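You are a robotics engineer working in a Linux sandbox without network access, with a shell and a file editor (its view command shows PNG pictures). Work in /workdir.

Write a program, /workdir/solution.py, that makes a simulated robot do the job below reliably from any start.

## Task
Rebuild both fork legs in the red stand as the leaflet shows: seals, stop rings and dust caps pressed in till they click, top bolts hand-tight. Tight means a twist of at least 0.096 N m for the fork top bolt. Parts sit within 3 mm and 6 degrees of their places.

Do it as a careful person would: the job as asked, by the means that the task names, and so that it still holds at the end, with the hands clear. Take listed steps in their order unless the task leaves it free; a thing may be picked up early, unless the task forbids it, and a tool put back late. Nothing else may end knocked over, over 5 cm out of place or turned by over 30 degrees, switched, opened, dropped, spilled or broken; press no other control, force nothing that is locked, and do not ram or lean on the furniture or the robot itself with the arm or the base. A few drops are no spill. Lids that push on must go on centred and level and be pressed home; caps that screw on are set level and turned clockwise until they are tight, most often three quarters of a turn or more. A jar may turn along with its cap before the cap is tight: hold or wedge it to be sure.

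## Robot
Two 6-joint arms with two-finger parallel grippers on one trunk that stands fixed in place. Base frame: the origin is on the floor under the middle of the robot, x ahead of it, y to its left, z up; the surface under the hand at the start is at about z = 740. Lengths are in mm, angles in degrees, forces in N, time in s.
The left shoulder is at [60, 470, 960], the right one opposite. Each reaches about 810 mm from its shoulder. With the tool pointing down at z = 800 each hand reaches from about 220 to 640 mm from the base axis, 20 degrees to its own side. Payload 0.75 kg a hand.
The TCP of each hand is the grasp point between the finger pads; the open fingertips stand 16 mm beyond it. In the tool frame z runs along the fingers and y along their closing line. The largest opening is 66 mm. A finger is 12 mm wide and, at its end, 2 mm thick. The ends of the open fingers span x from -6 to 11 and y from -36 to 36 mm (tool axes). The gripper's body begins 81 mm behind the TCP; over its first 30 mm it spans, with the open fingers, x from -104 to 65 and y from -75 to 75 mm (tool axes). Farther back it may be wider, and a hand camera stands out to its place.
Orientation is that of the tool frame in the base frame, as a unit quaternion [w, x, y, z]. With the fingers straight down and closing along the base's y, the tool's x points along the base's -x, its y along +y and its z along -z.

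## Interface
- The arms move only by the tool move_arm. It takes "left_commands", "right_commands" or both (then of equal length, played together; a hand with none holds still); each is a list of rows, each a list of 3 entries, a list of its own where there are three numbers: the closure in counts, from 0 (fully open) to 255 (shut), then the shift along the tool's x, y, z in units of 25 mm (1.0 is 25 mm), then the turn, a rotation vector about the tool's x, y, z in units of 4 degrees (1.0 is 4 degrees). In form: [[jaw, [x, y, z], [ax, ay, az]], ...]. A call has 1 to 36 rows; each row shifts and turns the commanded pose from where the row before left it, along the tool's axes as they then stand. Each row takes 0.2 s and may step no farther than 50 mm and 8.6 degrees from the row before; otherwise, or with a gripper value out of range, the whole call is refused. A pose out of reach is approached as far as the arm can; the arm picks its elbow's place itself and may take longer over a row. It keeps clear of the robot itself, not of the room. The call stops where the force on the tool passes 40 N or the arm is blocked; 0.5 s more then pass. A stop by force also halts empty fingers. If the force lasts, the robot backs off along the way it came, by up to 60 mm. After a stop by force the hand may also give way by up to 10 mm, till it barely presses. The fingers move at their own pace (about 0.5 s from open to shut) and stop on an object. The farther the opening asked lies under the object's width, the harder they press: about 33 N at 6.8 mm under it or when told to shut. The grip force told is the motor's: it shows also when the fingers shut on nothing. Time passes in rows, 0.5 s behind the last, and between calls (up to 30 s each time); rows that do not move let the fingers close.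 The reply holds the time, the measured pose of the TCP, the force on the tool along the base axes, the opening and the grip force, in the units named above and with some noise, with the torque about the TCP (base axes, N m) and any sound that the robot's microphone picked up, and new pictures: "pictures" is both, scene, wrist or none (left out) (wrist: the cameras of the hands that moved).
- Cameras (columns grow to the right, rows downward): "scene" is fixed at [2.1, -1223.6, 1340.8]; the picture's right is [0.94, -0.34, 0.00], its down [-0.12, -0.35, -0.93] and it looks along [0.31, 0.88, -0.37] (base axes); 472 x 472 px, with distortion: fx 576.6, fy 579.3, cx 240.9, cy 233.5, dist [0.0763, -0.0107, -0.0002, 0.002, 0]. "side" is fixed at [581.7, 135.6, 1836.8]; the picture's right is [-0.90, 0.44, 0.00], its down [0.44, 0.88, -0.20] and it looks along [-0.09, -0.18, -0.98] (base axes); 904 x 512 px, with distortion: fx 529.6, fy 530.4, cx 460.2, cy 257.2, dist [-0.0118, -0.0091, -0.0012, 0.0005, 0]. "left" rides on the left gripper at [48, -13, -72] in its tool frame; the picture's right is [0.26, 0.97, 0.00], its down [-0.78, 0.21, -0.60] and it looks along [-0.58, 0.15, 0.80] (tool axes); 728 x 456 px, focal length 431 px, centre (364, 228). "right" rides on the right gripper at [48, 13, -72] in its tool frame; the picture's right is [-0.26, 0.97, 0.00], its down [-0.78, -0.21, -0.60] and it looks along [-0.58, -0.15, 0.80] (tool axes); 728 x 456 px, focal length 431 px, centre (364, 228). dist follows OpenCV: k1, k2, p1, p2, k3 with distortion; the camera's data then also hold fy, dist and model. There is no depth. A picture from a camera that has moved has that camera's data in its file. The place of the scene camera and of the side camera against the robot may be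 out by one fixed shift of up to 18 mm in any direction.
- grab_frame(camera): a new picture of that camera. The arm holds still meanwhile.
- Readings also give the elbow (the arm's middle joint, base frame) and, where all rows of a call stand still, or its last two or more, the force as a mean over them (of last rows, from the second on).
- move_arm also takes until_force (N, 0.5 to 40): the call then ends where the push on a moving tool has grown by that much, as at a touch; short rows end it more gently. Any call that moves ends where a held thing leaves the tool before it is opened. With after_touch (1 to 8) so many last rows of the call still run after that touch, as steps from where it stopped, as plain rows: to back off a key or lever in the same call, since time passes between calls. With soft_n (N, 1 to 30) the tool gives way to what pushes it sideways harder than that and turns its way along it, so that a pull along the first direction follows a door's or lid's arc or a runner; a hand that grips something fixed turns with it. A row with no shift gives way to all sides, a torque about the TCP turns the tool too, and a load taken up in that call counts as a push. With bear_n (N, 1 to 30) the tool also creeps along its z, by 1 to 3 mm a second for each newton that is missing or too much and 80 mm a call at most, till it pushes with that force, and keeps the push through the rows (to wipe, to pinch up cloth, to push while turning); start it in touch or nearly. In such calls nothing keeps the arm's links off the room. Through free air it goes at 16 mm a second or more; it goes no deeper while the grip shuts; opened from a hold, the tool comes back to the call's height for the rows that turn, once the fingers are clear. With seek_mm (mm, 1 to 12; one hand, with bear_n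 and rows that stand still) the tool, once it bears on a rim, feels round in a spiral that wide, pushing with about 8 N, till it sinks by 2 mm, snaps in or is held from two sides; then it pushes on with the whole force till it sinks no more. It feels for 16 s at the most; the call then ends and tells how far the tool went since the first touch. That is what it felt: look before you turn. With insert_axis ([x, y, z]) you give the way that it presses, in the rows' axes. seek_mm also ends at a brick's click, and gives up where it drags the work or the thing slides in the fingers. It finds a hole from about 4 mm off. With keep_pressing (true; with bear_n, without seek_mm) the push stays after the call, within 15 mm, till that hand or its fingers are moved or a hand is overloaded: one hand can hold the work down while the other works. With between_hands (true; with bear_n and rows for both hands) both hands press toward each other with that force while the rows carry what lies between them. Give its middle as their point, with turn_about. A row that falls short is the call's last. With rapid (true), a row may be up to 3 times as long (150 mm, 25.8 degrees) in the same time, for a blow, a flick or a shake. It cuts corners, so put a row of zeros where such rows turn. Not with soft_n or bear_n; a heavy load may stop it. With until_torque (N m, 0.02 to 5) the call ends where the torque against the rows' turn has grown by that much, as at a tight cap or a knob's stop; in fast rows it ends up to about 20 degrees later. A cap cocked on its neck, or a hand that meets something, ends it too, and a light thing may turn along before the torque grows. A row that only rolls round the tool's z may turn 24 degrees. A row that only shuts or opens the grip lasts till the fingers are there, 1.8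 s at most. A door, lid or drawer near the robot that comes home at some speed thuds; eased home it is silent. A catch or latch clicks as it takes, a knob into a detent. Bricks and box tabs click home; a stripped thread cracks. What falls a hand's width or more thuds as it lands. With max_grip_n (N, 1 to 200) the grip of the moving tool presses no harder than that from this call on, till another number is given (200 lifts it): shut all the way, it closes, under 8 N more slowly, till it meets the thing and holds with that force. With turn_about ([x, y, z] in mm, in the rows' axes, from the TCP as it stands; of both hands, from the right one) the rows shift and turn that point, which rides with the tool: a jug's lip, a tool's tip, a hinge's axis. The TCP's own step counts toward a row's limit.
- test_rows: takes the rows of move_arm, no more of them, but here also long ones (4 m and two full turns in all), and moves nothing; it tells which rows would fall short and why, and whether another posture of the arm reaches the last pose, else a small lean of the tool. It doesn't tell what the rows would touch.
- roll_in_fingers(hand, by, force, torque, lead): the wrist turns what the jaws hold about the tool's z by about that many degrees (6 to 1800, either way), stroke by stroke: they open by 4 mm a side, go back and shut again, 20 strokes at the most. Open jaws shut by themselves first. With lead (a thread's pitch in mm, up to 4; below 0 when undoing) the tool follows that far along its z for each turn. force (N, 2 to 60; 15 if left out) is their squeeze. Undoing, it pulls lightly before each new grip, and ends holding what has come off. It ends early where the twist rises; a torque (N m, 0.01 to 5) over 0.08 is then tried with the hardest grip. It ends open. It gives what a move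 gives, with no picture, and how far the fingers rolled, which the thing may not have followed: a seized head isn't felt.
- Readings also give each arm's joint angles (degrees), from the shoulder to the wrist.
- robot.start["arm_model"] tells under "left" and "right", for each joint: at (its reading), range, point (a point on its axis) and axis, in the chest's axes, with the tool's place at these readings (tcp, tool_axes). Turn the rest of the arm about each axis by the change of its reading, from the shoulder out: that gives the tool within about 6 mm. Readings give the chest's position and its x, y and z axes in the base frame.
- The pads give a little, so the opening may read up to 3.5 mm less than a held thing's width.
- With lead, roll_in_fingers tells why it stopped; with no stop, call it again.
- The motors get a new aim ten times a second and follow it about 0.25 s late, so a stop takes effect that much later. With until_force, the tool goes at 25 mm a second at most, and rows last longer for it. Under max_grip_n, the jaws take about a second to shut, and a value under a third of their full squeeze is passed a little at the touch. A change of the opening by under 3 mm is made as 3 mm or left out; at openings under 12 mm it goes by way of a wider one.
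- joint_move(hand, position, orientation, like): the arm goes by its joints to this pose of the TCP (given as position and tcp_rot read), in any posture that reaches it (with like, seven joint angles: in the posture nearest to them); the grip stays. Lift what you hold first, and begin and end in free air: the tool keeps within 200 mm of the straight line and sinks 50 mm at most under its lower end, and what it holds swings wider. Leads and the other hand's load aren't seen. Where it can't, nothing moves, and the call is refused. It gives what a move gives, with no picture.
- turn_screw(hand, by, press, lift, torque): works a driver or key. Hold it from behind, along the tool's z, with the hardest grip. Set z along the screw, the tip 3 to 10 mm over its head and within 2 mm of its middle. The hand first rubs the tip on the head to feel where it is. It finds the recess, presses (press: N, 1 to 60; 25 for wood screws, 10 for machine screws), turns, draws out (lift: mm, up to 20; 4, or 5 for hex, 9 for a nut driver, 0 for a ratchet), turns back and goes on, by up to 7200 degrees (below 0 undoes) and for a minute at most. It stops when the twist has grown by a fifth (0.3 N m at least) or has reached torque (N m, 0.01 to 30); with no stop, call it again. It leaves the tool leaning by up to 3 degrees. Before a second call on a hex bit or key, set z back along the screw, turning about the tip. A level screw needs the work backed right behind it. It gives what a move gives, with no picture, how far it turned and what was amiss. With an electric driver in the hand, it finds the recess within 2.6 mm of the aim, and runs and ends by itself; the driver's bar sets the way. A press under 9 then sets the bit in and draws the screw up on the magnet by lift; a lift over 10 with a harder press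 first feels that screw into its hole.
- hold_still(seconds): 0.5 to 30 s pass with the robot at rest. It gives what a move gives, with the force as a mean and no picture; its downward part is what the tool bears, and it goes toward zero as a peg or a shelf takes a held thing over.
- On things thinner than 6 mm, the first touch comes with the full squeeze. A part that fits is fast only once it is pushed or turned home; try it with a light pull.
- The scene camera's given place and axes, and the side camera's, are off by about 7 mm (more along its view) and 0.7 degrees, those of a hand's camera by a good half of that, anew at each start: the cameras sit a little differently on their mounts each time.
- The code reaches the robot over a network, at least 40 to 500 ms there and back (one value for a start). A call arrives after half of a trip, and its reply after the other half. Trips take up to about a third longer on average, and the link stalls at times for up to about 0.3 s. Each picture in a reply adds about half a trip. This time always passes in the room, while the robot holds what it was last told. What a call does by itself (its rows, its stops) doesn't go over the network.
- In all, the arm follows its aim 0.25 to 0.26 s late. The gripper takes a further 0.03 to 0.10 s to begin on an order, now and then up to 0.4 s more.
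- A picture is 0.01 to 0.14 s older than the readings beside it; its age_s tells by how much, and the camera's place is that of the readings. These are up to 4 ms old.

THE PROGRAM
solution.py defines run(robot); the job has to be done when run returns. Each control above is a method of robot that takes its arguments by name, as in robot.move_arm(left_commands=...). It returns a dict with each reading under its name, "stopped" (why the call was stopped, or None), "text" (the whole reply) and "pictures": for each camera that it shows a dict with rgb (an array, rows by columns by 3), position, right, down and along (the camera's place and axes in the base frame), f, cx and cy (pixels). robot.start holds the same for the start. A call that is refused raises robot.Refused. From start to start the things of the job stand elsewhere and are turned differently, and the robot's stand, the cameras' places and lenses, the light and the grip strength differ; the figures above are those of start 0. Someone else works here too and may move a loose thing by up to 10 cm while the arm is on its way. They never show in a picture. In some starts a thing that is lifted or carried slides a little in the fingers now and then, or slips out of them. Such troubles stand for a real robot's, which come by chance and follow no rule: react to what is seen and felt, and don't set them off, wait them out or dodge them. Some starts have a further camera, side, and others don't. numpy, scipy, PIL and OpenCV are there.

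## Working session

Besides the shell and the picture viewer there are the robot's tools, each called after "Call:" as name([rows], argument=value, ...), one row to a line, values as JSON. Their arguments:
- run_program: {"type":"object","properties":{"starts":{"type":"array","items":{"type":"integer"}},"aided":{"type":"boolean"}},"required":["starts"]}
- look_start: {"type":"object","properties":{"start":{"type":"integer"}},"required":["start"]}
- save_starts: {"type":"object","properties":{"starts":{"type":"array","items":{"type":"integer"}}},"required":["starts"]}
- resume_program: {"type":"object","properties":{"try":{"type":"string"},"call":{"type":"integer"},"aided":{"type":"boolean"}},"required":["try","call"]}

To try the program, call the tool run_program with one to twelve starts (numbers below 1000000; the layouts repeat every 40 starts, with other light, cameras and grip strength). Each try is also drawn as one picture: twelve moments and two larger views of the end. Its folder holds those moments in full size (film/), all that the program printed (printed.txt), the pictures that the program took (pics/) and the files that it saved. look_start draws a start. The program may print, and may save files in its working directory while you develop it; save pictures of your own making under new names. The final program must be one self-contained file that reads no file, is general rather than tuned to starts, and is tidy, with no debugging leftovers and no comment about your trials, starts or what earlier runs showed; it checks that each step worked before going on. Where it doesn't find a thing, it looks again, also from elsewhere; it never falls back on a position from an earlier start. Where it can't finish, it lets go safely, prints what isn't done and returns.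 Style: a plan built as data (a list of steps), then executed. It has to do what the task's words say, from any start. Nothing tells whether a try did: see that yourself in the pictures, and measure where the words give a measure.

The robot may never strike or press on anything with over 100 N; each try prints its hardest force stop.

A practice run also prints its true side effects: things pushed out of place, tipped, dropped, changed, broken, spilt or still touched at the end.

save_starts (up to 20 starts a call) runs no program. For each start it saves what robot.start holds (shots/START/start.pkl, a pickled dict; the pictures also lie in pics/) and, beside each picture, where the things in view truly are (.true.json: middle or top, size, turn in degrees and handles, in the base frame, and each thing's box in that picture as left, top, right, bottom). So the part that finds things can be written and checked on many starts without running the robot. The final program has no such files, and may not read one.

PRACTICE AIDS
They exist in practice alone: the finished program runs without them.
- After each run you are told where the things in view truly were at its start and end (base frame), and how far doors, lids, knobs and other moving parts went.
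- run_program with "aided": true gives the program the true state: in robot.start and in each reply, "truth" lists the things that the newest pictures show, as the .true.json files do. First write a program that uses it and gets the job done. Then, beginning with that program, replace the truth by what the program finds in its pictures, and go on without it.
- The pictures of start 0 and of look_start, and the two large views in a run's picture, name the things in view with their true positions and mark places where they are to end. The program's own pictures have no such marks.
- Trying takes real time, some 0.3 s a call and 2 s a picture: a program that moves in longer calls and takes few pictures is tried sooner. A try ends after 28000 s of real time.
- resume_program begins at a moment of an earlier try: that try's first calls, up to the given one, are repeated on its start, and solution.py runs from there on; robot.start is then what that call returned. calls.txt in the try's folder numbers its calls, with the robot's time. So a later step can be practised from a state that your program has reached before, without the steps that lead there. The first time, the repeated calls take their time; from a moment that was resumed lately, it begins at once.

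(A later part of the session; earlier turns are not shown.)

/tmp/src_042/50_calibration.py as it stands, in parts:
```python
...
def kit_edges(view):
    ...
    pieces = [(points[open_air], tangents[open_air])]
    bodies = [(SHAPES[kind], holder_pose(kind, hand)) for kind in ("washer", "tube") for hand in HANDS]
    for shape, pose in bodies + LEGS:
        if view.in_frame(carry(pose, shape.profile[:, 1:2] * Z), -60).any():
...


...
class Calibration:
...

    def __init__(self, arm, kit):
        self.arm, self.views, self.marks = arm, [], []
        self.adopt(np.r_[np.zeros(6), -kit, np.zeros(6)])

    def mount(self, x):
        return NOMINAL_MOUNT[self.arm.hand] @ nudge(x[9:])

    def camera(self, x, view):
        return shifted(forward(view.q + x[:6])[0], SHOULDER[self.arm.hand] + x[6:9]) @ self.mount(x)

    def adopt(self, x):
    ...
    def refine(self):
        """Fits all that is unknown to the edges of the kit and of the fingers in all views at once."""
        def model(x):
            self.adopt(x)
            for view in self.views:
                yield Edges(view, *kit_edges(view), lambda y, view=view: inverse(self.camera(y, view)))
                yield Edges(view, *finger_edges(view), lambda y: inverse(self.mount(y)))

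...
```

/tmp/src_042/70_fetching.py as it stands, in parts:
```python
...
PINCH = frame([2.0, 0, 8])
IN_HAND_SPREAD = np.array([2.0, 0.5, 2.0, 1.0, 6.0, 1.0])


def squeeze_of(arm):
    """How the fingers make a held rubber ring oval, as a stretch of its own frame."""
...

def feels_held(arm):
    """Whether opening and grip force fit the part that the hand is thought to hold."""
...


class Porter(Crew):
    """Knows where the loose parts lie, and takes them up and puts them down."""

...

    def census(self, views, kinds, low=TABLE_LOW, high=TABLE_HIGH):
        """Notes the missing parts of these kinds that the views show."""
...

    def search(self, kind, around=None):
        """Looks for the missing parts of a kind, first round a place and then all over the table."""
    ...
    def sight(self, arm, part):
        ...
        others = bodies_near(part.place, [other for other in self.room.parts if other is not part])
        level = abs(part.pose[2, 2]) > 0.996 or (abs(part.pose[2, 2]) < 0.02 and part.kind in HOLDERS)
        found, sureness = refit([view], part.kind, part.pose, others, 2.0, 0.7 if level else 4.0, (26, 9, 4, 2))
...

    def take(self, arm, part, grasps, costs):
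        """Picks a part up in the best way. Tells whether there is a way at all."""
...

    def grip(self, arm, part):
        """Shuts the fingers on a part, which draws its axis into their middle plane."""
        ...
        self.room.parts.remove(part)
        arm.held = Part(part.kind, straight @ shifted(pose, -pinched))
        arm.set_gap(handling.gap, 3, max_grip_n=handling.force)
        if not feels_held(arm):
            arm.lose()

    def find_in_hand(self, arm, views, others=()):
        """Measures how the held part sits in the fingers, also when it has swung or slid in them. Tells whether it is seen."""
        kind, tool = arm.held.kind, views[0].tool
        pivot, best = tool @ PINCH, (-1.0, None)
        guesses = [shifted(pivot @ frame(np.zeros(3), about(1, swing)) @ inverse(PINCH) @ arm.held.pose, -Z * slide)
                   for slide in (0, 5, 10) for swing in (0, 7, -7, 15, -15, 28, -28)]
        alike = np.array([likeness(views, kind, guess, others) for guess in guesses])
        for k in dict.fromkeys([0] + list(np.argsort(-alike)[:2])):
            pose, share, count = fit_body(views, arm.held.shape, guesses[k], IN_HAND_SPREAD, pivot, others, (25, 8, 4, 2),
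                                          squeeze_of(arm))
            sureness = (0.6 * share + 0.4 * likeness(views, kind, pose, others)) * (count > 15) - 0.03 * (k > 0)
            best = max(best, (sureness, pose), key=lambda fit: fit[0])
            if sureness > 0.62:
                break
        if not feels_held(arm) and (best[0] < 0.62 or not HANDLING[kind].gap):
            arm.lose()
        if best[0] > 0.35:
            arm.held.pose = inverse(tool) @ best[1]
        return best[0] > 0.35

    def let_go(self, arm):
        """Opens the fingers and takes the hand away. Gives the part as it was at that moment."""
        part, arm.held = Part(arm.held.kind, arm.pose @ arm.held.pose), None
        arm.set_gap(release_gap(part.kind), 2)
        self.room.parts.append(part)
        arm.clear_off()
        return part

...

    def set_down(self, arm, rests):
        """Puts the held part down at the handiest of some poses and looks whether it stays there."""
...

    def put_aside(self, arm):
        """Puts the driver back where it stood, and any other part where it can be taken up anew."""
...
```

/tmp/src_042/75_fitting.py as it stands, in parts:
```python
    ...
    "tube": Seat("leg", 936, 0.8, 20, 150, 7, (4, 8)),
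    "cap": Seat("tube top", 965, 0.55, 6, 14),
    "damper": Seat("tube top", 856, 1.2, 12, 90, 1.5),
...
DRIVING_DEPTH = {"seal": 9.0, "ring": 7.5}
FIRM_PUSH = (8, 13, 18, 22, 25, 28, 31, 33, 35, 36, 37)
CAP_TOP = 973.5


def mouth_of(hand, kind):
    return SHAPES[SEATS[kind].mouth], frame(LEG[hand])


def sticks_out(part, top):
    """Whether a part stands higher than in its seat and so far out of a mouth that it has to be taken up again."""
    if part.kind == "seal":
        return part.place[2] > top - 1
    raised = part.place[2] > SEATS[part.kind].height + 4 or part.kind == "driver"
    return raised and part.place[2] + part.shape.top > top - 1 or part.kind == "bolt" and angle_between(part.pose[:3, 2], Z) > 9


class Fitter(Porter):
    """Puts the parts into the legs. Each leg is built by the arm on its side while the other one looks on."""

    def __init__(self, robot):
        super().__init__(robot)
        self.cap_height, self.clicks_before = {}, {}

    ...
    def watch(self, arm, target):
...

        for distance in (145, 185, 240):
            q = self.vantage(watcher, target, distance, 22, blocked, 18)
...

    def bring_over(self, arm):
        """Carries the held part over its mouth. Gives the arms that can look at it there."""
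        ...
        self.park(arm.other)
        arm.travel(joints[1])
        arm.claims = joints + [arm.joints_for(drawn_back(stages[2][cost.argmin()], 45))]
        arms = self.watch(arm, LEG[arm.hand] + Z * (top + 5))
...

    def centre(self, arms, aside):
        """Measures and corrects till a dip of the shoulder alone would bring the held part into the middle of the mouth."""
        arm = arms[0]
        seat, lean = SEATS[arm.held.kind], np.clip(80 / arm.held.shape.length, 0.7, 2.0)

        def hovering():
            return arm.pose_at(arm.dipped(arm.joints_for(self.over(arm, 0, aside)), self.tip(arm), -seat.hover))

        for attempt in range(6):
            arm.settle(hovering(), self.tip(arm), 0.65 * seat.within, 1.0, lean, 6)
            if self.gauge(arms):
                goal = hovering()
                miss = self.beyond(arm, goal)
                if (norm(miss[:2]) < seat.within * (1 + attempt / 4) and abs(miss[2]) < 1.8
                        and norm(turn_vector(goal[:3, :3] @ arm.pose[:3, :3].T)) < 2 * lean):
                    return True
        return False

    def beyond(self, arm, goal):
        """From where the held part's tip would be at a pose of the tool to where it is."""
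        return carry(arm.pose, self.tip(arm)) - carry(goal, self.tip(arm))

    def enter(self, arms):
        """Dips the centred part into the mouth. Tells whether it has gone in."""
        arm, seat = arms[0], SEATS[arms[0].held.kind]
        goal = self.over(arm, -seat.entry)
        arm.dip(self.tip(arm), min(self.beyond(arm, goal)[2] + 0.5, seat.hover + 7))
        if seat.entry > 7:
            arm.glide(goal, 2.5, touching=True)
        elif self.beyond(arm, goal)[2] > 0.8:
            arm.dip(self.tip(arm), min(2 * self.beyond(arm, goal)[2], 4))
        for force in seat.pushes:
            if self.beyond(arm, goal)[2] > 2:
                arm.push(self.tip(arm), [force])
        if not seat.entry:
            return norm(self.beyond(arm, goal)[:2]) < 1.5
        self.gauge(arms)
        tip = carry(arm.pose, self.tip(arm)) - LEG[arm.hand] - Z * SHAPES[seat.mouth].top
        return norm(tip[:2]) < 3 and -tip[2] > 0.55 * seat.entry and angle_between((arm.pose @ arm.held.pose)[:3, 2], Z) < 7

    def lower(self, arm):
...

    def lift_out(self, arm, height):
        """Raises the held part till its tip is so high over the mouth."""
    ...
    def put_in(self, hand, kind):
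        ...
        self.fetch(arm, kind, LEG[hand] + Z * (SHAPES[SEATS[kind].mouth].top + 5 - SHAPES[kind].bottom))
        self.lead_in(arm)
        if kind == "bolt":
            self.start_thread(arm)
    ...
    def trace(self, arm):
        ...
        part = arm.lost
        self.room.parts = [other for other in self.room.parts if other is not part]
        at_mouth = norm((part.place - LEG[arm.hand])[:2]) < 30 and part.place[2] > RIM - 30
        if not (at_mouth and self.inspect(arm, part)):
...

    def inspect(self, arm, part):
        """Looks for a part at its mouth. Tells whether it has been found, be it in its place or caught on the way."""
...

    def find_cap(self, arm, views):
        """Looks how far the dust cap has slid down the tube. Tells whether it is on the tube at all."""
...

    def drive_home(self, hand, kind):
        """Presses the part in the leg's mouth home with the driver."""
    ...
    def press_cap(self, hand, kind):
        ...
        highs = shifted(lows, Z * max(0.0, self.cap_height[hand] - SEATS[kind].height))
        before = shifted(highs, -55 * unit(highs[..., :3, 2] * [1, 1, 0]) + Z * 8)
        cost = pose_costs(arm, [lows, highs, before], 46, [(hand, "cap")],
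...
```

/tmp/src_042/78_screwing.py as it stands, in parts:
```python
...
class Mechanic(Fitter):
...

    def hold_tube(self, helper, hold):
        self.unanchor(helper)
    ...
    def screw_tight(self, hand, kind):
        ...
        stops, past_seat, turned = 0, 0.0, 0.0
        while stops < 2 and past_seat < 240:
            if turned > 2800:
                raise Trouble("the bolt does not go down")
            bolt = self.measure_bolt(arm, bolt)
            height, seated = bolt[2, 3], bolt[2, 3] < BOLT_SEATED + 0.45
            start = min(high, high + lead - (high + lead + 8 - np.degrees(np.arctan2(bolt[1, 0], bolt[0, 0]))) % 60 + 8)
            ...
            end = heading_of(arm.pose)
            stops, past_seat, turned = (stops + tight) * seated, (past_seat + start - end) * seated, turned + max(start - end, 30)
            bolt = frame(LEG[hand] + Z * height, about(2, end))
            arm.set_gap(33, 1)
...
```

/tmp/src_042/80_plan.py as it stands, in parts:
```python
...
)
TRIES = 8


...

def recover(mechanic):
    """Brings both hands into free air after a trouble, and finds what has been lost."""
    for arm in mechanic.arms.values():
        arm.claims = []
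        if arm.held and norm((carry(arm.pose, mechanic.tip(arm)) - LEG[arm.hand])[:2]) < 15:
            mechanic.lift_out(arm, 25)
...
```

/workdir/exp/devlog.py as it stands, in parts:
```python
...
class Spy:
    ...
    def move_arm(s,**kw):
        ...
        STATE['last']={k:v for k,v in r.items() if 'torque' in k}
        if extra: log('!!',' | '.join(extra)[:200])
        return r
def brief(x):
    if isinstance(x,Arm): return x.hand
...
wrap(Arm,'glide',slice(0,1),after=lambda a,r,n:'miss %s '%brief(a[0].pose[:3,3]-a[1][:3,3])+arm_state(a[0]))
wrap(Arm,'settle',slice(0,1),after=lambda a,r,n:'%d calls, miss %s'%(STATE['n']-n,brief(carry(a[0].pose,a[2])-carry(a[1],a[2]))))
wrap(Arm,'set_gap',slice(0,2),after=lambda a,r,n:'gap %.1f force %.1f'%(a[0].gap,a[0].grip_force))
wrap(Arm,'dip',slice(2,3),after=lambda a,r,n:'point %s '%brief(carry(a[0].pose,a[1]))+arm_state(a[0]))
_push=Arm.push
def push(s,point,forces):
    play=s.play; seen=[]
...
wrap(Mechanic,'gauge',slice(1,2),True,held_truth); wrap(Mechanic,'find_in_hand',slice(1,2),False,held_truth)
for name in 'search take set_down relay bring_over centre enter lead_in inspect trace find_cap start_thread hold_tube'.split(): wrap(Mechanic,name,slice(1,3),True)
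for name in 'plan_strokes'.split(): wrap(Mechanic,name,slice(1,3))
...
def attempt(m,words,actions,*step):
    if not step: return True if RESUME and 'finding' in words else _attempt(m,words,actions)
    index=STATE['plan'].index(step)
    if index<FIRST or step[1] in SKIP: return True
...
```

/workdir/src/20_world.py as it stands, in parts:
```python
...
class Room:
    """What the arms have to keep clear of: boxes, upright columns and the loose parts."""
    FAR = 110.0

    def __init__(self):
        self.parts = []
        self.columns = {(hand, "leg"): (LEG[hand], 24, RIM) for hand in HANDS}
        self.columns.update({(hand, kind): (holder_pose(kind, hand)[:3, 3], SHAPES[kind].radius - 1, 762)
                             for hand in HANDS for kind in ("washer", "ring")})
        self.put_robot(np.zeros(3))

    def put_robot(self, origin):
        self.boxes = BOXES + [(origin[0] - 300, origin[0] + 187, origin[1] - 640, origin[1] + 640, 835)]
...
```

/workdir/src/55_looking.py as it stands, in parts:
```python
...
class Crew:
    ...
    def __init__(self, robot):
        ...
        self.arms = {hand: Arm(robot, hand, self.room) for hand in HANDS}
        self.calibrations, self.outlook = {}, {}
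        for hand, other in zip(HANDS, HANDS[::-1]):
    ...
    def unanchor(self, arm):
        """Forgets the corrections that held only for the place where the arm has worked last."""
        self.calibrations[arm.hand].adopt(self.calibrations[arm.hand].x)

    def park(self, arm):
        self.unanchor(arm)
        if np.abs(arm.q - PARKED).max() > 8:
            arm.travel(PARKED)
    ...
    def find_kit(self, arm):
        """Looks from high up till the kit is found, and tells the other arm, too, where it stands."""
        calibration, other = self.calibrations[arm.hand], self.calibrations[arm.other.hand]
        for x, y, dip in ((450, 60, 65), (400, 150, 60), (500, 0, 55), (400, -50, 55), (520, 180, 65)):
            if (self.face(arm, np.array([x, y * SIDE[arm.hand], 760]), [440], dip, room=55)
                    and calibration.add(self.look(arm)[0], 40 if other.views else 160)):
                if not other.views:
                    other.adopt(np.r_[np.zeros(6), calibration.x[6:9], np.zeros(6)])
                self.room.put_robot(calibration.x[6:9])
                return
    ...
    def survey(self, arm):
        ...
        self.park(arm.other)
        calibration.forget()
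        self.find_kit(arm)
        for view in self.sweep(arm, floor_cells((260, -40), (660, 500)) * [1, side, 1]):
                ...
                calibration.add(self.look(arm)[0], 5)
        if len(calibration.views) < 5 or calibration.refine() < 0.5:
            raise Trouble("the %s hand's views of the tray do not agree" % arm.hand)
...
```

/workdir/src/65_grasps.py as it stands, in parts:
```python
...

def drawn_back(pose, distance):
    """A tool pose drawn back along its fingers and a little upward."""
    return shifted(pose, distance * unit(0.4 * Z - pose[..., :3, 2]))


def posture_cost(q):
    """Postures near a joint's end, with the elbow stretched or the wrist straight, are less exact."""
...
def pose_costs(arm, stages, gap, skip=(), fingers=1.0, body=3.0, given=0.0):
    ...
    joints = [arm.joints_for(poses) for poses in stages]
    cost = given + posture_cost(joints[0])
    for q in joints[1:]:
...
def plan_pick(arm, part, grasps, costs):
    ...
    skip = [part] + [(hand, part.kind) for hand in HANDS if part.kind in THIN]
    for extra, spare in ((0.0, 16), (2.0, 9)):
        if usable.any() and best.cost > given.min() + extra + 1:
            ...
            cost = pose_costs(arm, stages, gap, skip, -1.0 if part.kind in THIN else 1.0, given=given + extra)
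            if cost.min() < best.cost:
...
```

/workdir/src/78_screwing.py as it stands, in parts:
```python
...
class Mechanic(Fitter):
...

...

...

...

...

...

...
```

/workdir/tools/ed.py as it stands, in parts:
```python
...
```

```bash
cd /workdir; cat > /tmp/e4.py <<'EOF'
import sys; sys.path.insert(0,'/workdir/tools')
from ed import *
f='src/20_world.py'
between(f,'    """What the arms have to keep clear of','        self.columns = ','''    """What the arms have to keep clear of: boxes, upright columns and the loose parts.

    homes are the poses at which parts are kept or were put down, as long as none has been lifted from there.
    """
    FAR = 110.0

    def __init__(self):
        self.parts = []
        self.homes = [Part("driver", frame(DRIVER_HOME))]
        self.homes += [Part(kind, holder_pose(kind, hand)) for kind in HOLDERS for hand in HANDS]
''')
f='src/50_calibration.py'
sub(f,'''    bodies = [(SHAPES[kind], holder_pose(kind, hand)) for kind in ("washer", "tube") for hand in HANDS]
''','''    bodies = [(home.shape, home.pose) for home in view.arm.room.homes if home.kind in ("washer", "tube")]
''')
between(f,'    def __init__(self, arm, kit):','    def mount','''    def __init__(self, arm, kit):
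        self.arm, self.trusted = arm, np.r_[np.zeros(6), -kit, np.zeros(6)]
        self.restart()

    def restart(self):
        """Drops all views and all corrections that have been made since the last full fit."""
        self.views, self.marks = [], []
        self.adopt(self.trusted)

''')
sub(f,'''in all views at once."""''','''in all views at once. Tells whether they agree."""''')
sub(f,'''        self.adopt(x)
        return share''','''        self.adopt(x)
        if share > 0.5:
            self.trusted = x
        return share > 0.5''')
f='src/55_looking.py'
sub(f,'self.calibrations[arm.hand].adopt(self.calibrations[arm.hand].x)','self.calibrations[arm.hand].restart()')
sub(f,'self.calibrations, self.outlook = {}, {}','self.calibrations, self.outlook, self.surveyed = {}, {}, set()')
sub(f,'''        calibration, other = self.calibrations[arm.hand], self.calibrations[arm.other.hand]
''','''        calibration = self.calibrations[arm.hand]
''')
sub(f,'''40 if other.views else 160)):
                if not other.views:
                    other.adopt(np.r_[np.zeros(6), calibration.x[6:9], np.zeros(6)])
''','''40 if self.surveyed else 160)):
                if arm.other.hand not in self.surveyed:
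                    self.calibrations[arm.other.hand] = Calibration(arm.other, -calibration.x[6:9])
''')
sub(f,'''        calibration.forget()
        self.find_kit''','''        self.unanchor(arm)
        self.find_kit''')
sub(f,'calibration.refine() < 0.5:','not calibration.refine():')
sub(f,'''        calibration.forget()
        return views''','''        self.surveyed.add(arm.hand)
        return views''')
sub('tools/dev.py','def __init__(s,mount): s.mount=mount; s.other=s','def __init__(s,mount): s.mount=mount; s.other=s; s.room=Room()')

f='src/65_grasps.py'
between(f,'def drawn_back','def posture_cost','''def drawn_back(pose, distance):
    """A tool pose drawn back along its fingers and, with the camera on top, a little upward."""
    return shifted(pose, distance * unit(0.4 * Z * (pose[..., 2, :1] > -0.1) - pose[..., :3, 2]))


''')
sub(f,'cost = given + posture_cost(joints[0])','cost = given + posture_cost(joints[0]) + arm.dislike(joints[0])')
between(f,'    for extra, spare in','            if cost.min() < best.cost','''    for extra, spare, fingers, body in ((0.0, 16, 1.0, 3.0), (2.0, 9, 1.0, 3.0), (25.0, 7, -1.0, 0.0)):
        if usable.any() and best.cost > given.min() + extra + 1:
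            gap = min(FULL_GAP, handling.width + spare)
            stages = [poses, shifted(poses, Z * 45)] + [drawn_back(poses, way) for way in (HOVER / 2, 1.3 * HOVER, ENTRY)]
            cost = pose_costs(arm, stages, gap, skip, -1.0 if part.kind in THIN else fingers, body, given + extra)
''')

f='src/70_fetching.py'
between(f,'def feels_held','class Porter','')
between(f,'    def census(','    def search(','''    def note(self, fits):
        """Notes the surest of some sightings (part, by how much it is surer than need be), as far as parts are missing."""
        for part, surplus in sorted(fits, key=lambda fit: -fit[1]):
            if surplus > 0 and self.missing(part.kind) > 0 and not taken(part.place, self.room.parts):
                self.room.parts.append(part)

    def census(self, views, kinds, low=TABLE_LOW, high=TABLE_HIGH):
        """Notes the missing parts of these kinds that the views show, at their homes or anywhere else."""
        for home in self.room.homes:
            if home.kind in kinds and not taken(home.place, self.room.parts):
                others = bodies_near(home.place, self.room.parts)
                part, sureness = refit(best_views(views, home.pose, others), home.kind, home.pose, others, 1.0, 0.5)
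                self.note([(Part(home.kind, home.pose) if norm(part.place - home.place) < 2.5 else part, sureness - SEEN)])
        self.note([(part, sureness - SURE_OF.get(kind, SURE)) for kind in kinds if self.missing(kind) > 0
                   for part, sureness in spot(views, kind, low, high, self.room.parts)])

    def take_stock(self):
        """Finds the kit and all its loose parts."""
        views = [view for arm in self.arms.values() for view in self.survey(arm)]
        self.room.parts = [part for part in self.room.parts if part.place[2] > RIM - 30]
        self.census(views, STOCK)
        for kind in STOCK:
            self.search(kind)

''')
sub(f,'''        level = abs(part.pose[2, 2])''','''        if view.shows(carry(part.pose, circle(part.shape.radius / 2)), others).mean() < 0.25 and part.kind != "tube":
            return
        level = abs(part.pose[2, 2])''')
between(f,'    def take(self','    def grip(','''    def approach(self, arm, part, grasps, costs):
        """Brings the open hand before a part and looks at it. Gives the best pick, if there is one."""
        for attempt in range(5):
            pick, expected = plan_pick(arm, part, grasps, costs), part.pose
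            if np.isinf(pick.cost):
                return None
            arm.jaw = jaw_for(pick.gap)
            arm.shunned.append(arm.joints_for(part.pose @ pick.grasp))
            if arm.travel_to_any([arm.joints_for(drawn_back(part.pose @ pick.grasp, ENTRY))]):
                self.sight(arm, part)
                knuckle = carry(pick.grasp, -Z * 22)
                if norm(carry(part.pose, knuckle) - carry(expected, knuckle)) < 4 + 2 * attempt:
                    return pick
                arm.shunned.pop()
        return None

    def take(self, arm, part, grasps, costs):
        """Picks a part up in the best way, which is shunned from then on if it fails. Tells whether there is a way at all."""
        self.park(arm.other)
        self.unanchor(arm)
        pick = self.approach(arm, part, grasps, costs)
        if pick is None:
            return False
        arm.glide(drawn_back(part.pose @ pick.grasp, HOVER), 12)
        self.sight(arm, part)
        goal = part.pose @ pick.grasp
        tips = carry(goal, finger_balls(pick.gap)[:, :3])
        grazing = self.room.distance(tips, [part] + [(hand, part.kind) for hand in HANDS]).min() < 1.0
        goal = shifted(goal, Z * 2 * grazing)
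        arm.glide(shifted(drawn_back(goal, 1), Z), 7)
        arm.settle(goal, PINCH[:3, 3], 0.8, 1.2, 10, height=0.6)
        if grazing:
            arm.dip(PINCH[:3, 3], 4)
        self.grip(arm, part)
        arm.glide(shifted(arm.pose, Z * 45), 8)
        self.find_in_hand(arm, self.look(arm))
        arm.shunned.pop()
        self.room.homes = [home for home in self.room.homes if norm(home.place - part.place) > 10]
        return True

''')
between(f,'        arm.held = Part(part.kind, straight','    def let_go','''        arm.held = Part(part.kind, straight @ shifted(pose, -pinched))
        if handling.gap:
            arm.set_gap(handling.width + 1.5, 2, max_grip_n=handling.force)
        arm.set_gap(handling.gap, 3, max_grip_n=handling.force)
        if not (handling.gap or arm.feels_held()):
            arm.lose()

    def find_in_hand(self, arm, views, others=()):
        """Measures how the held part sits in the fingers, also when it has swung or slid in them. Tells whether it is seen."""
        kind, tool = arm.held.kind, views[0].tool
        pivot = tool @ PINCH

        def fitted(guess):
            pose, share, count = fit_body(views, arm.held.shape, guess, IN_HAND_SPREAD, pivot, others, (25, 8, 4, 2),
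                                          squeeze_of(arm))
            return (0.6 * share + 0.4 * likeness(views, kind, pose, others)) * (count > 15), pose

        sureness, pose = fitted(tool @ arm.held.pose)
        if sureness < 0.62:
            guesses = [shifted(pivot @ frame(np.zeros(3), about(1, swing)) @ inverse(PINCH) @ arm.held.pose, -Z * slide)
                       for slide in (0, 5, 10) for swing in (0, 7, -7, 15, -15, 28, -28) if slide or swing]
            guesses.sort(key=lambda guess: -likeness(views, kind, guess, others))
            best = max(map(fitted, guesses[:2]), key=lambda fit: fit[0])
            if best[0] > max(0.55 if others else 0.42, sureness + 0.08):
                sureness, pose = best
        if not arm.feels_held() and (sureness < 0.4 or not HANDLING[kind].gap):
            arm.lose()
        if sureness > 0.35:
            arm.held.pose = inverse(tool) @ pose
        return sureness > 0.35

''')
between(f,'    def set_down(','    def put_aside','''    @staticmethod
    def leant(arm, poses, lean):
        """Poses of the held part, tipped so that the fingers point more steeply down, and no lower than they were."""
        tools = poses @ inverse(arm.held.pose)
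        headings = about(2, np.degrees(np.arctan2(tools[..., 1, 2], tools[..., 0, 2])))
        tipped = frame(poses[..., :3, 3], headings @ about(1, lean) @ np.swapaxes(headings, -1, -2) @ poses[..., :3, :3])
        outline = carry(inverse(arm.held.pose), arm.load[:, :3])
        sunk = (poses[..., 2, :3] @ outline.T).min(-1) - (tipped[..., 2, :3] @ outline.T).min(-1)
        return shifted(tipped, Z * np.maximum(sunk, 0)[..., None])

    def set_down(self, arm, rests):
        """Puts the held part down at the handiest of some poses, tipped only if it must be, and looks whether it stays."""
        kind, angles = arm.held.kind, np.arange(-180, 180, 6)
        self.park(arm.other)
        self.unanchor(arm)
        resting = np.array([turned_about(rest, angles) for rest in rests]).reshape(-1, 4, 4)
        given = np.tile(np.abs(angles) / 4 * (kind == "driver"), len(rests)) + 3 * (resting[:, 2, 2] < 0.5)
        poses = np.array([shifted(self.leant(arm, resting, lean), Z * drop) for lean, drop in RELEASES])
        tools = poses @ inverse(arm.held.pose)
        cost = pose_costs(arm, [tools, shifted(tools, Z * 45)], release_gap(kind), [(hand, kind) for hand in HANDS if kind in THIN],
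                          -4.0, given=given + np.sum(RELEASES, 1)[:, None])
        if np.isinf(cost.min()):
            raise Trouble("the %s hand finds no way to put the %s down" % (arm.hand, kind))
        best = np.unravel_index(cost.argmin(), cost.shape)
        if not arm.travel_to_any([arm.joints_for(shifted(tools[best], Z * 45))]):
            raise Trouble("the %s hand cannot get to where it would put the %s down" % (arm.hand, kind))
        self.find_in_hand(arm, self.look(arm))
        goal = poses[best] @ inverse(arm.held.pose)
        arm.glide(shifted(goal, Z * 6))
        arm.settle(goal, arm.held.place, 1.0, 1.5, 5, hover=(2.5, 9))
        for _ in range(2):
            if arm.above(goal, arm.held.place) > 1.5:
                arm.dip(arm.held.place, arm.above(goal, arm.held.place) + 1)
        part = self.let_go(arm)
        part.pose = resting[best[1]]
        self.room.homes.append(Part(kind, part.pose))
        self.sight(arm, part)

''')
sub(f,'''IN_HAND_SPREAD = np.array([2.0, 0.5, 2.0, 1.0, 6.0, 1.0])
''','''IN_HAND_SPREAD = np.array([2.0, 0.5, 2.0, 1.0, 6.0, 1.0])
# How far a part is tipped and how high it is over the floor when it is let go, from the best way to the last resort.
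RELEASES = ((0, 0), (7, 0), (14, 1), (24, 4), (40, 15))
''')
f='src/78_screwing.py'
sub(f,'helper.settle(hold, PINCH[:3, 3], 0.8, 2.0, 2.0, 5)','helper.settle(hold, PINCH[:3, 3], 0.8, 2.0, 5, height=2.0)')
sub(f,'pinch, 0.9, 1.0, 2.5, 3)','pinch, 0.9, 2.5, 3)')
EOF
python3 /tmp/e4.py; for r in 1 15 25 7 19 0; do python3 tools/screw.py 042_start$r; done
```

```text
042_start1 18 strokes: -1 g21 t.32| 71.2 71.2 -36 g21 t.11| 71.0 -36 g21 t.05| 70.7 -36 g21 t-.37| 70.5 -36 g21 t.11| 69.7  ... 2 -36 g18 t.26| 68.8 -36 g21 t.3| 68.0 -36 g21 t-.1| 67.8 -36 g18 t-.01| 68.0 -36 g21 t.16| 68.0 -36 g21 t-.29| 67.6 -36 g21 t.04| 67.3 T-6 g19 t-.25| 66.7 T58 g18 t-.28|
042_start15 18 strokes: -4 g21 t.35| 71.0 70.7 -11 g18 t-.17| 70.9 -12 g21 t.3| 70.6 -11 g20 t.35| 70.4 -12 g21 t-.34| 70.1  ... .1 -11 g20 t.11| 68.8 -11 g21 t.33| 68.6 -11 g20 t.32| 67.8 -12 g21 t-.3| 68.0 -12 g20 t-.04| 68.0 -12 g21 t-.35| 67.7 -11 g20 t.37| 67.4 -11 g18 t.51| 67.3 -11 g19 t.18|
042_start25 19 strokes: -88 g21 t-.34| 71.6 71.1 -102 g21 t.35| 71.0 -102 g21 t.29| 70.7 -101 g21 t.29| 70.5 -101 g18 t.14|  ... 18 t.25| 68.1 -102 g21 t-.3| 67.9 -102 g21 t.23| 68.1 -102 g21 t.22| 68.0 -101 g18 t-.24| 67.7 -101 g21 t.2| 66.9 -102 g19 t.61| 66.5 T-33 g18 t-.29| 66.6 T-32 g18 t-.32|
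042_start7 29 strokes: -92 g21 t-.27| 72.3 72.3 -78 g18 t.33| 71.2 -78 g21 t-.11| 71.1 -78 g21 t-.31| 71.0 -78 g21 t.28| 70 ... 8 g21 t.22| 68.4 -78 g21 t-.21| 68.3 -78 g21 t.26| 68.1 -78 g21 t.06| 67.9 -78 g21 t-.28| 67.3 -78 g21 t-.02| 67.0 -78 g18 t.41| 66.8 T-48 g21 t-.21| 66.8 T-46 g21 t-.21|
042_start0 19 strokes: 12 g21 t.19| 71.5 71.2 -12 g21 t.37| 70.8 -12 g21 t.37| 70.7 -12 g21 t.32| 70.5 -12 g21 t.12| 70.2 - ... .1 -11 g18 t-.3| 68.7 -12 g21 t.23| 68.5 -12 g18 t.27| 68.2 -12 g21 t-.3| 68.0 -12 g18 t.26| 67.7 -12 g21 t.11| 67.6 -11 g18 t.62| 67.2 T47 g18 t-.16| 67.3 T47 g18 t-.18|
```

```bash
cd /workdir; cat > /tmp/e5.py <<'EOF'
import sys; sys.path.insert(0,'/workdir/tools')
from ed import *
f='src/78_screwing.py'
sub(f,'while stops < 2 and past_seat < 240:','while stops < 2 and past_seat < 720:')
sub(f,'if turned > 2800:','if turned > 3400:')
sub(f,'bolt[2, 3] < BOLT_SEATED + 0.45','bolt[2, 3] < BOLT_SEATED + 0.7')
sub(f,'''            stops, past_seat, turned = (stops + tight) * seated, (past_seat + start - end) * seated, turned + max(start - end, 30)
''','''            stops, turned = (stops + tight) * seated, turned + max(start - end, 30)
            past_seat += (start - end) * (height < BOLT_SEATED + 0.2)
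''')
f='src/75_fitting.py'
sub(f,'''"cap": Seat("tube top", 965, 0.55, 6, 14),''','''"cap": Seat("tube top", 965, 0.5, 0),''')
between(f,'FIRM_PUSH =','class Fitter','''FIRM_PUSH = (8, 13, 18, 22, 25, 28, 31, 33, 35, 36, 37)
CAP_TOP = 973.5
# For a part that is caught askew on its mouth: the opening of the fingers that level it, and how far past the mouth they go.
TAMPING = {"washer": (22, 1), "seal": (22, 1), "ring": (22, 1), "cap": (30, 8)}


def mouth_of(hand, kind):
    return SHAPES[SEATS[kind].mouth], frame(LEG[hand])


def sticks_out(part):
    """Whether a part at its mouth is caught there instead of being on the way to its seat."""
    seat, tilt = SEATS[part.kind], angle_between(part.pose[:3, 2] * np.sign(part.pose[2, 2]), Z)
    highest = part.place[2] + part.shape.top * np.cos(np.radians(tilt)) + part.shape.radius * np.sin(np.radians(tilt))
    over_mouth = highest - SHAPES[seat.mouth].top
    if part.kind in ("driver", "tube", "bolt"):
        return part.kind == "driver" or part.place[2] > seat.height + 4 or tilt > 9
    return over_mouth > {"washer": 0, "ring": 0, "seal": 2}.get(part.kind, 4)


''')
sub(f,'self.cap_height, self.clicks_before = {}, {}','self.cap_height, self.clicks_before, self.anchored = {}, {}, {}')
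between(f,'        for distance in (145, 185, 240):','    def bring_over','''        return [arm, watcher] if self.face(watcher, target, (145, 185, 240), 22, blocked, 18) else [arm]

    def gauge(self, arms, afresh=False):
        """Measures the held part against the mouth. Tells whether it was seen well.

        The mouth is found afresh only while the part is high over it and hides little. An onlooker that misses it is left out.
        """
        arm, mouth = arms[0], mouth_of(arms[0].hand, arms[0].held.kind)
        for looker in arms:
            looker.base = self.anchored.get(looker.hand, looker.base)
        views = self.look(*arms)
        if afresh:
            held = [(arm.held.shape, arm.pose @ arm.held.pose)]
            seen = [anchor(view, *mouth, held) or anchor(view, *mouth, held, 5.0) for view in views]
            if not any(seen):
                return False
            if not seen[-1]:
                del arms[1:], views[1:]
            self.anchored = {looker.hand: looker.base for looker in arms}
        if not self.find_in_hand(arm, views, [mouth]):
            return False
        tool = views[0].tool
        pose = fit_together(views, mouth, arm.held.shape, tool @ arm.held.pose, IN_HAND_SPREAD / 2, tool @ PINCH, squeeze_of(arm))
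        arm.held.pose = inverse(views[0].tool) @ pose
        return True

''')
sub(f,'''        arm.travel(joints[1])
''','''        if not arm.travel_to_any([joints[1]]):
            raise Trouble("the %s hand cannot get over the leg" % arm.hand)
        self.anchored = {}
''')
between(f,'    def centre(','    def lift_out','''    def centre(self, arms, aside):
        """Measures and corrects till a dip of the shoulder alone would bring the held part into the middle of the mouth."""
        arm = arms[0]
        seat, lean = SEATS[arm.held.kind], np.clip(80 / arm.held.shape.length, 0.7, 2.0)
        for attempt in range(6):
            arm.settle(self.over(arm, 0, aside), self.tip(arm), 0.65 * seat.within, lean, 6, hover=(seat.hover, seat.hover + 6))
            if self.gauge(arms):
                goal = self.over(arm, 0, aside)
                miss = arm.miss(goal, self.tip(arm), after_dip=True)
                if (norm(miss[:2]) < seat.within * (1 + attempt / 4) and norm(miss[3:]) < 2 * lean
                        and seat.hover - 2 < self.short_of(arm, goal) < seat.hover + 8):
                    return True
        return False

    def short_of(self, arm, goal):
        return arm.above(goal, self.tip(arm))

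    def enter(self, arms):
        """Dips the centred part into the mouth, or down onto it. Tells whether it has got there."""
        arm, seat = arms[0], SEATS[arms[0].held.kind]
        goal = self.over(arm, -seat.entry)
        arm.dip(self.tip(arm), self.short_of(arm, self.over(arm, -min(seat.entry + 0.5, 7) if seat.entry else 0.3)))
        if seat.entry > 7:
            arm.glide(goal, 2.5, touching=True)
        for _ in range(0 if seat.entry > 7 else 1 if seat.entry else 2):
            if self.short_of(arm, goal) > 0.8:
                arm.dip(self.tip(arm), min((2 if seat.entry else 1) * self.short_of(arm, goal), 4))
        for force in seat.pushes:
            if self.short_of(arm, goal) > 2:
                arm.push(self.tip(arm), [force])
        seen = self.gauge(arms)
        tip = carry(arm.pose, self.tip(arm)) - LEG[arm.hand] - Z * SHAPES[seat.mouth].top
        upright = angle_between((arm.pose @ arm.held.pose)[:3, 2], Z) < 7
        if not seat.entry:
            return norm(tip[:2]) < 2 * seat.within + 0.5 * (not seen) and upright
        return norm(tip[:2]) < 3 and -tip[2] > 0.55 * seat.entry and upright

    def lower(self, arm):
        """Leads the part that has entered farther down, as long as it follows."""
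        depth = SEATS[arm.held.kind].depth
        for stage in np.linspace(0, depth, 1 + int(np.ceil(depth / 40)))[1:]:
            goal = self.over(arm, -stage)
            if arm.glide(goal, 2.0 if depth < 20 else 5.0, touching=True) or self.short_of(arm, goal) > 10:
                return

    def lead_in(self, arm):
        """Leads the held part into its mouth as far as the fingers can follow, or else puts it aside. Tells which."""
        kind, arms = arm.held.kind, self.bring_over(arm)
        seat = SEATS[kind]
        for attempt in range(3 if kind == "driver" else 5):
            if not (self.gauge(arms, afresh=True) or self.gauge(arms, afresh=True)):
                arm.shunned.append(arm.q)
                break
            arm.glide(self.over(arm, seat.hover + 4), 5)
            self.gauge(arms)
            if self.centre(arms, (attempt > 2) * 0.7 * about(2, 180 * attempt) @ unit(arm.pose[:3, 2] * [1, 1, 0])) and self.enter(arms):
                self.lower(arm)
                return True
            self.lift_out(arm, 22)
        self.put_aside(arm)
        return False

''')
sub(f,'''        self.lead_in(arm)
        if kind == "bolt":''','''        if not self.lead_in(arm):
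            raise Trouble("the %s does not go into its mouth" % kind)
        if kind == "bolt":''')
between(f,'    def inspect(','    def find_cap','''    def inspect(self, arm, part, tamped=False):
        """Looks for a part at its mouth. Tells whether it has been found, be it in its place or caught on the way."""
        hand, kind, leg = arm.hand, part.kind, LEG[arm.hand]
        mouth = mouth_of(hand, "cap" if kind == "tube" else kind)
        if kind == "tube":
            self.room.columns[hand, "tube"] = (leg, 13, TUBE_TOP)
        self.room.parts.append(part)
        views = self.views_of(arm, leg + Z * mouth[0].top, 35 if kind in OUT_IN_THE_OPEN else 60)
        self.room.parts.remove(part)
        seen = [anchor(view, *mouth) for view in views]
        if kind == "tube":
            if any(seen):
                self.fitted.add((hand, kind))
                return True
            del self.room.columns[hand, "tube"]
        found, sureness = self.find_on_mouth(views, part, mouth)
        if sureness > SURE and sticks_out(found):
            if kind in TAMPING and not tamped and self.tamp(arm, found):
                return self.inspect(arm, found, tamped=True)
            self.room.parts.append(found)
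            return True
        if kind == "cap":
            return self.find_cap(arm, views)
        if kind in ("damper", "spring"):
            placed = carry(part.pose, Z * part.shape.bottom)[2] < TUBE_TOP - 8
        elif sureness > SURE:
            placed = norm((found.place - leg)[:2]) < 4
        else:
            pose = frame(leg + Z * SEATS[kind].height)
            found, sureness = refit(views[:1], kind, pose, [mouth], 1.0, 2.0)
            placed = kind not in ("driver", "tube") and sureness > 0.3 and norm(found.place - pose[:3, 3]) < 5
        if placed:
            self.fitted.add((hand, kind))
            if kind == "bolt":
                self.room.columns[hand, "tube"] = (leg, 13, TUBE_TOP + 19)
        return placed

    def views_of(self, arm, target, dip):
        """Fresh views of a target: from the arm's own best vantage, and from the other arm if that looks on."""
        self.face(arm, target, (135, 175, 230), dip, room=18)
        return self.look(*[arm, arm.other][:1 + (np.abs(arm.other.q - PARKED).max() > 8)])

    @staticmethod
    def find_on_mouth(views, part, mouth):
        """The best fit of a part on a mouth, near where it left the hand, and its sureness."""
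        tilts = [(0, 0)] + [(tilt, way) for tilt in (15, 30) for way in range(0, 360, 45) if part.shape.length < 70]
        upright = turn_onto(part.pose[:3, 2], Z) @ part.pose[:3, :3] if part.shape.length < 70 else part.pose[:3, :3]
        guesses = [frame(part.place - Z * sunk, about(2, way) @ about(1, tilt) @ about(2, -way) @ upright)
                   for sunk in (0, 4, 8) for tilt, way in tilts]
        alike = np.array([likeness(views, part.kind, guess, [mouth]) for guess in guesses])
        fits = [refit(views, part.kind, guesses[k], [mouth], 2.5, 8.0, (20, 8, 4, 2)) for k in np.argsort(-alike)[:3]]
        return max(fits, key=lambda fit: fit[1])

''')
between(f,'    def drive_home(',None,'''    def tamp(self, arm, part):
        """Levels a part that is caught on its mouth under the lower edges of both fingers. Tells whether they reach it."""
        (gap, depth), mouth = TAMPING[part.kind], mouth_of(arm.hand, part.kind)
        way = grasp(70, 180, 0, 22)
        poses = turned_about(frame(LEG[arm.hand] + Z * mouth[0].top), np.arange(0, 360, 5)) @ way
        cost = pose_costs(arm, [shifted(poses, Z * 3), shifted(poses, Z * 45)], gap, fingers=-2)
        goal, point = poses[cost.argmin()], inverse(way)[:3, 3]
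        high = part.place[2] + part.shape.top + 0.6 * part.shape.radius - mouth[0].top
        self.park(arm.other)
        arm.jaw = jaw_for(gap)
        self.room.parts.append(part)
        there = np.isfinite(cost.min()) and arm.travel_to_any([arm.joints_for(shifted(goal, Z * (high + 22)))])
        self.room.parts.remove(part)
        if not there:
            return False
        anchor(self.look(arm)[0], *(LEGS[HANDS.index(arm.hand)] if part.kind != "cap" else mouth), [(part.shape, part.pose)])
        arm.glide(shifted(goal, Z * (high + 4)), 5)
        arm.settle(goal, point, 0.6, 2.0, 6, hover=(high, high + 8))
        self.bear_down(arm, shifted(goal, -Z * depth), point, 4.0, 5.0)
        arm.glide(shifted(goal, Z * (high + 22)), 5, touching=True)
        return True

    @staticmethod
    def bear_down(arm, goal, point, step, lag):
        """Dips a point of the tool toward a goal step by step, till it is there or stays behind by more than a lag."""
        wanted = arm.above(goal, point)
        while arm.above(goal, point) > 0.5 and arm.above(goal, point) - wanted < lag:
            wanted = min(wanted, arm.above(goal, point)) - step
            if arm.dip(point, arm.above(goal, point) - wanted):
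                return

    def drive_home(self, hand, kind):
        """Presses the part in the leg's mouth home with the driver."""
        arm = self.arms[hand]
        if not self.clicked(hand, kind):
            self.fetch(arm, "driver", LEG[hand] + Z * (RIM + 35))
            if self.lead_in(arm):
                arm.glide(self.over(arm, -DRIVING_DEPTH[kind]), 1.5, touching=True)
                if not self.clicked(hand, kind):
                    arm.push(self.tip(arm), FIRM_PUSH)
                self.lift_out(arm, 28)
        elif not arm.held and self.driver_home is not None:
            self.fetch(arm, "driver", self.driver_home[:3, 3])
        if arm.held:
            self.put_aside(arm)
        if not self.clicked(hand, kind):
            self.doubt(hand, kind, "the %s does not click" % kind)

    def press_cap(self, hand, kind):
        """Presses the dust cap home with the fingertips on both sides of the tube."""
        if self.clicked(hand, kind):
            return
        arm, ways = self.arms[hand], list(itertools.product(range(42, 70, 4), (0, 180)))
        raised = max(0.0, self.cap_height[hand] - SEATS[kind].height)
        grasps = np.array([grasp(tilt, roll, 0, 0) for tilt, roll in ways])
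        goals = turned_about(frame(LEG[hand] + Z * CAP_TOP), np.arange(0, 360, 6))[None] @ grasps[:, None]
        highs = shifted(goals, Z * (raised + 8))
        before = shifted(highs, -55 * unit(highs[..., :3, 2] * [1, 1, 0]) + Z * 8)
        cost = pose_costs(arm, [shifted(goals, Z * 8), highs, before], 46, [(hand, "cap")],
                          given=np.array([[((tilt - 55) / 10) ** 2 + 3 * (roll == 0)] for tilt, roll in ways]))
        best = np.unravel_index(cost.argmin(), cost.shape)
        goal, corner = goals[best], LOWEST_CORNER[ways[best[0]][1]]
        self.park(arm.other)
        arm.jaw = jaw_for(46)
        if np.isinf(cost.min()) or not arm.travel_to_any([arm.joints_for(before[best])]):
            raise Trouble("the %s hand cannot reach the dust cap" % hand)
        for _ in range(2):
            anchor(self.look(arm)[0], SHAPES["capped leg" if raised < 3 else "leg"], frame(LEG[hand]))
            arm.glide(highs[best])
        arm.set_gap(29.5, 2)
        for height in np.arange(raised - 4, 7, -10):
            if arm.glide(shifted(goal, Z * height), 3, touching=True) or arm.above(goal, corner) > height + 8:
                break
        else:
            arm.settle(goal, corner, 0.7, 1.5, 6, hover=(3, 10))
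            arm.dip(corner, arm.above(goal, corner) + 2)
            if not self.clicked(hand, kind):
                arm.push(corner, FIRM_PUSH[:7])
        arm.glide(shifted(arm.pose, Z * 10), 4, touching=True)
        arm.set_gap(46, 2)
        arm.glide(self.before(arm.pose), 10, touching=True)
        if not self.clicked(hand, kind):
            self.doubt(hand, kind, "the dust cap does not click")
        self.room.columns[hand, "cap"] = (LEG[hand], 20, CAP_TOP)

    @staticmethod
    def before(poses):
        return shifted(poses, -50 * unit(poses[..., :3, 2] * [1, 1, 0]))
''')
sub(f,'before = shifted(highs, -55 * unit(highs[..., :3, 2] * [1, 1, 0]) + Z * 8)','before = shifted(self.before(highs), Z * 8)')
between('src/78_screwing.py','    @staticmethod\n    def before','    def hold_tube','')
EOF
python3 /tmp/e5.py; python3 tools/build.py; python3 -m pyflakes solution.py 2>&1 | head
```

```text
python3.13: No module named pyflakes
```

```bash
cd /workdir; cat > /tmp/e6.py <<'EOF'
import sys; sys.path.insert(0,'/workdir/tools')
from ed import *
f='src/75_fitting.py'
between(f,'def sticks_out','class Fitter','''def tilt_of(part):
    return angle_between(part.pose[:3, 2] * np.sign(part.pose[2, 2]), Z)


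def over_mouth(part):
    """How far the highest point of a part stands over its mouth."""
    tilt = np.radians(tilt_of(part))
    return part.place[2] + part.shape.top * np.cos(tilt) + part.shape.radius * np.sin(tilt) - SHAPES[SEATS[part.kind].mouth].top


def sticks_out(part):
    """Whether a part at its mouth is caught there instead of being on the way to its seat."""
    if part.kind in ("driver", "tube", "bolt"):
        return part.kind == "driver" or part.place[2] > SEATS[part.kind].height + 4 or tilt_of(part) > 9
    return over_mouth(part) > {"washer": 0, "ring": 0, "seal": 2}.get(part.kind, 4)


''')
sub(f,'high = part.place[2] + part.shape.top + 0.6 * part.shape.radius - mouth[0].top','high = over_mouth(part) + 3')
sub(f,'''[other for other in self.room.parts if other is not part]
        at_mouth''','''[other for other in self.room.parts if other.kind != part.kind or norm(other.place - part.place) > 15]
        at_mouth''')
sub(f,'''        self.room.columns[hand, "cap"] = (LEG[hand], 20, CAP_TOP)
''','''        if self.find_cap(arm, []) and self.cap_height[hand] > SEATS[kind].height + 4:
            self.clicks_before[hand, kind] = arm.clicks
            raise Trouble("the dust cap is not home")
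''')
f='src/80_plan.py'
sub(f,'TRIES = 8\n','TRIES, TRY_WITH_NEW_SURVEY = 9, 4\n')
sub(f,'''                recover(mechanic)
            for action''','''                recover(mechanic)
            if count == TRY_WITH_NEW_SURVEY and arguments:
                empty_hands(mechanic)
                mechanic.take_stock()
            for action''')
f='exp/devlog.py'
sub(f,"        if extra: log('!!',' | '.join(extra)[:200])\n","        if extra: log('!!',' | '.join(extra)[:200])\n        if STATE['t']>CAP: log('TIME CAP'); raise Finished\n")
sub(f,"'search take set_down relay bring_over centre enter lead_in inspect trace find_cap start_thread hold_tube'","'search take set_down relay bring_over centre enter lead_in inspect trace find_cap start_thread hold_tube tamp take_stock press_cap'")
sub(f,"brief(carry(a[0].pose,a[2])-carry(a[1],a[2]))))","brief(a[0].miss(a[1],a[2],a[0].above(a[1],a[2])>2)[:3]))+' above %.1f'%a[0].above(a[1],a[2]))")
sub(f,"_push=Arm.push\n","""_follow=Arm.follow; NUDGES=open('nudges.pkl','wb')
def follow(s,path,touching=False,**k):
    d=dict(n=STATE['n'],hand=s.hand,q0=s.q.copy(),goal=path[-1].copy(),prev=(path[-2] if len(path)>1 else s.q).copy(),rows=len(path),sag=s.sag.copy(),slack=s.slack.copy(),heading=s.heading.copy(),aim0=np.copy(s.aim),touching=touching,held=s.held and s.held.kind)
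    try: return _follow(s,path,touching,**k)
    finally: d.update(q1=s.q.copy(),force=s.force); pickle.dump(d,NUDGES); NUDGES.flush()
Arm.follow=follow
_push=Arm.push
""")
sub(f,"    if not step: return True if RESUME and 'finding' in words else _attempt(m,words,actions)\n    index=STATE['plan'].index(step)","    if not step: return True if RESUME and 'finding' in words else _attempt(m,words,actions)\n    index=STATE['plan'].index(step)")
sub('tools/build.py',"SKIP=%r\\n'%(","SKIP=%r; CAP=%s\\n'%(")
sub('tools/build.py',"os.environ.get('SKIP','').split())","os.environ.get('SKIP','').split(),os.environ.get('CAP',4500))")
f='tools/dryrun.py'
sub(f,"m.calibrations[h].adopt(np.r_[np.zeros(6),-d-[4,0,0],np.zeros(6)])","m.calibrations[h]=Calibration(m.arms[h],d+[4,0,0])")
sub(f,"    m.find_in_hand=lambda *a:True; m.search=lambda *a:None\n","    m.find_in_hand=lambda *a:True; m.search=lambda *a:None; View.shows=lambda s,p,*a:np.ones(len(p),bool); m.find_cap=lambda *a:True\n")
sub(f,"        if kind=='cap': m.cap_height","        if kind in('cap','seal') and not m.tamp(arm,Part(kind,frame(leg+Z*(mouth_of(arm.hand,kind)[0].top+3),about(0,20)))): notes.append('untamped '+arm.hand[0]+kind)\n        if kind=='cap': m.cap_height")
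EOF
python3 /tmp/e6.py; export OMP_NUM_THREADS=1; cd tools; (timeout 280 python3 dryrun.py 10 -v 2>&1 | tail -30) & (timeout 280 python3 dryrun.py 3 2>&1 | tail); wait
```

```text
Traceback (most recent call last):
  File "/workdir/tools/dryrun.py", line 63, in dry
    for a in step.actions: a(m,step.leg,step.kind)
                           ~^^^^^^^^^^^^^^^^^^^^^^
  File "<string>", line 2349, in screw_tight
  File "/workdir/tools/dryrun.py", line 51, in plan2
    r=plan(arm); bot.width={arm.hand:18.3,arm.other.hand:25.3}; state['z']=1069.; notes.append('strokes %s tilt %.0f roll %s %d..%d'%(arm.hand[0],angle_between(r[1][:3,2],-Z),r[1][2,0]>0,r[2],r[3])); return r
  File "<string>", line 2321, in plan_strokes
Trouble: the hands find no way to hold the tube and turn the bolt
right washer 64 s, cpu 3.5
right seal 223 s, cpu 8.7
right ring 161 s, cpu 8.9
right tube 100 s, cpu 2.4
right cap 164 s, cpu 1.4
right damper 80 s, cpu 0.7
right spring 96 s, cpu 1.5
right spacer 79 s, cpu 1.4
right bolt 74 s, cpu 1.2
left washer 59 s, cpu 1.4
left seal 235 s, cpu 2.3
left ring 145 s, cpu 3.6
left tube 81 s, cpu 1.0
left cap 195 s, cpu 1.3
left damper 92 s, cpu 0.6
left spring 106 s, cpu 0.7
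left spacer 75 s, cpu 0.7
left bolt 356 s, cpu 2.0
10 [150 -50] sim 2385 calls 809 pics 295 cpu 43 r-bolt: the hands find no way to hold the tube and turn the bolt; strokes l tilt 67 roll False -15..-63
3 [0 0] sim 1990 calls 713 pics 282 cpu 64 relay bolt; l-bolt: the hands find no way to take the bolt; strokes r tilt 55 roll False 102..-12
```

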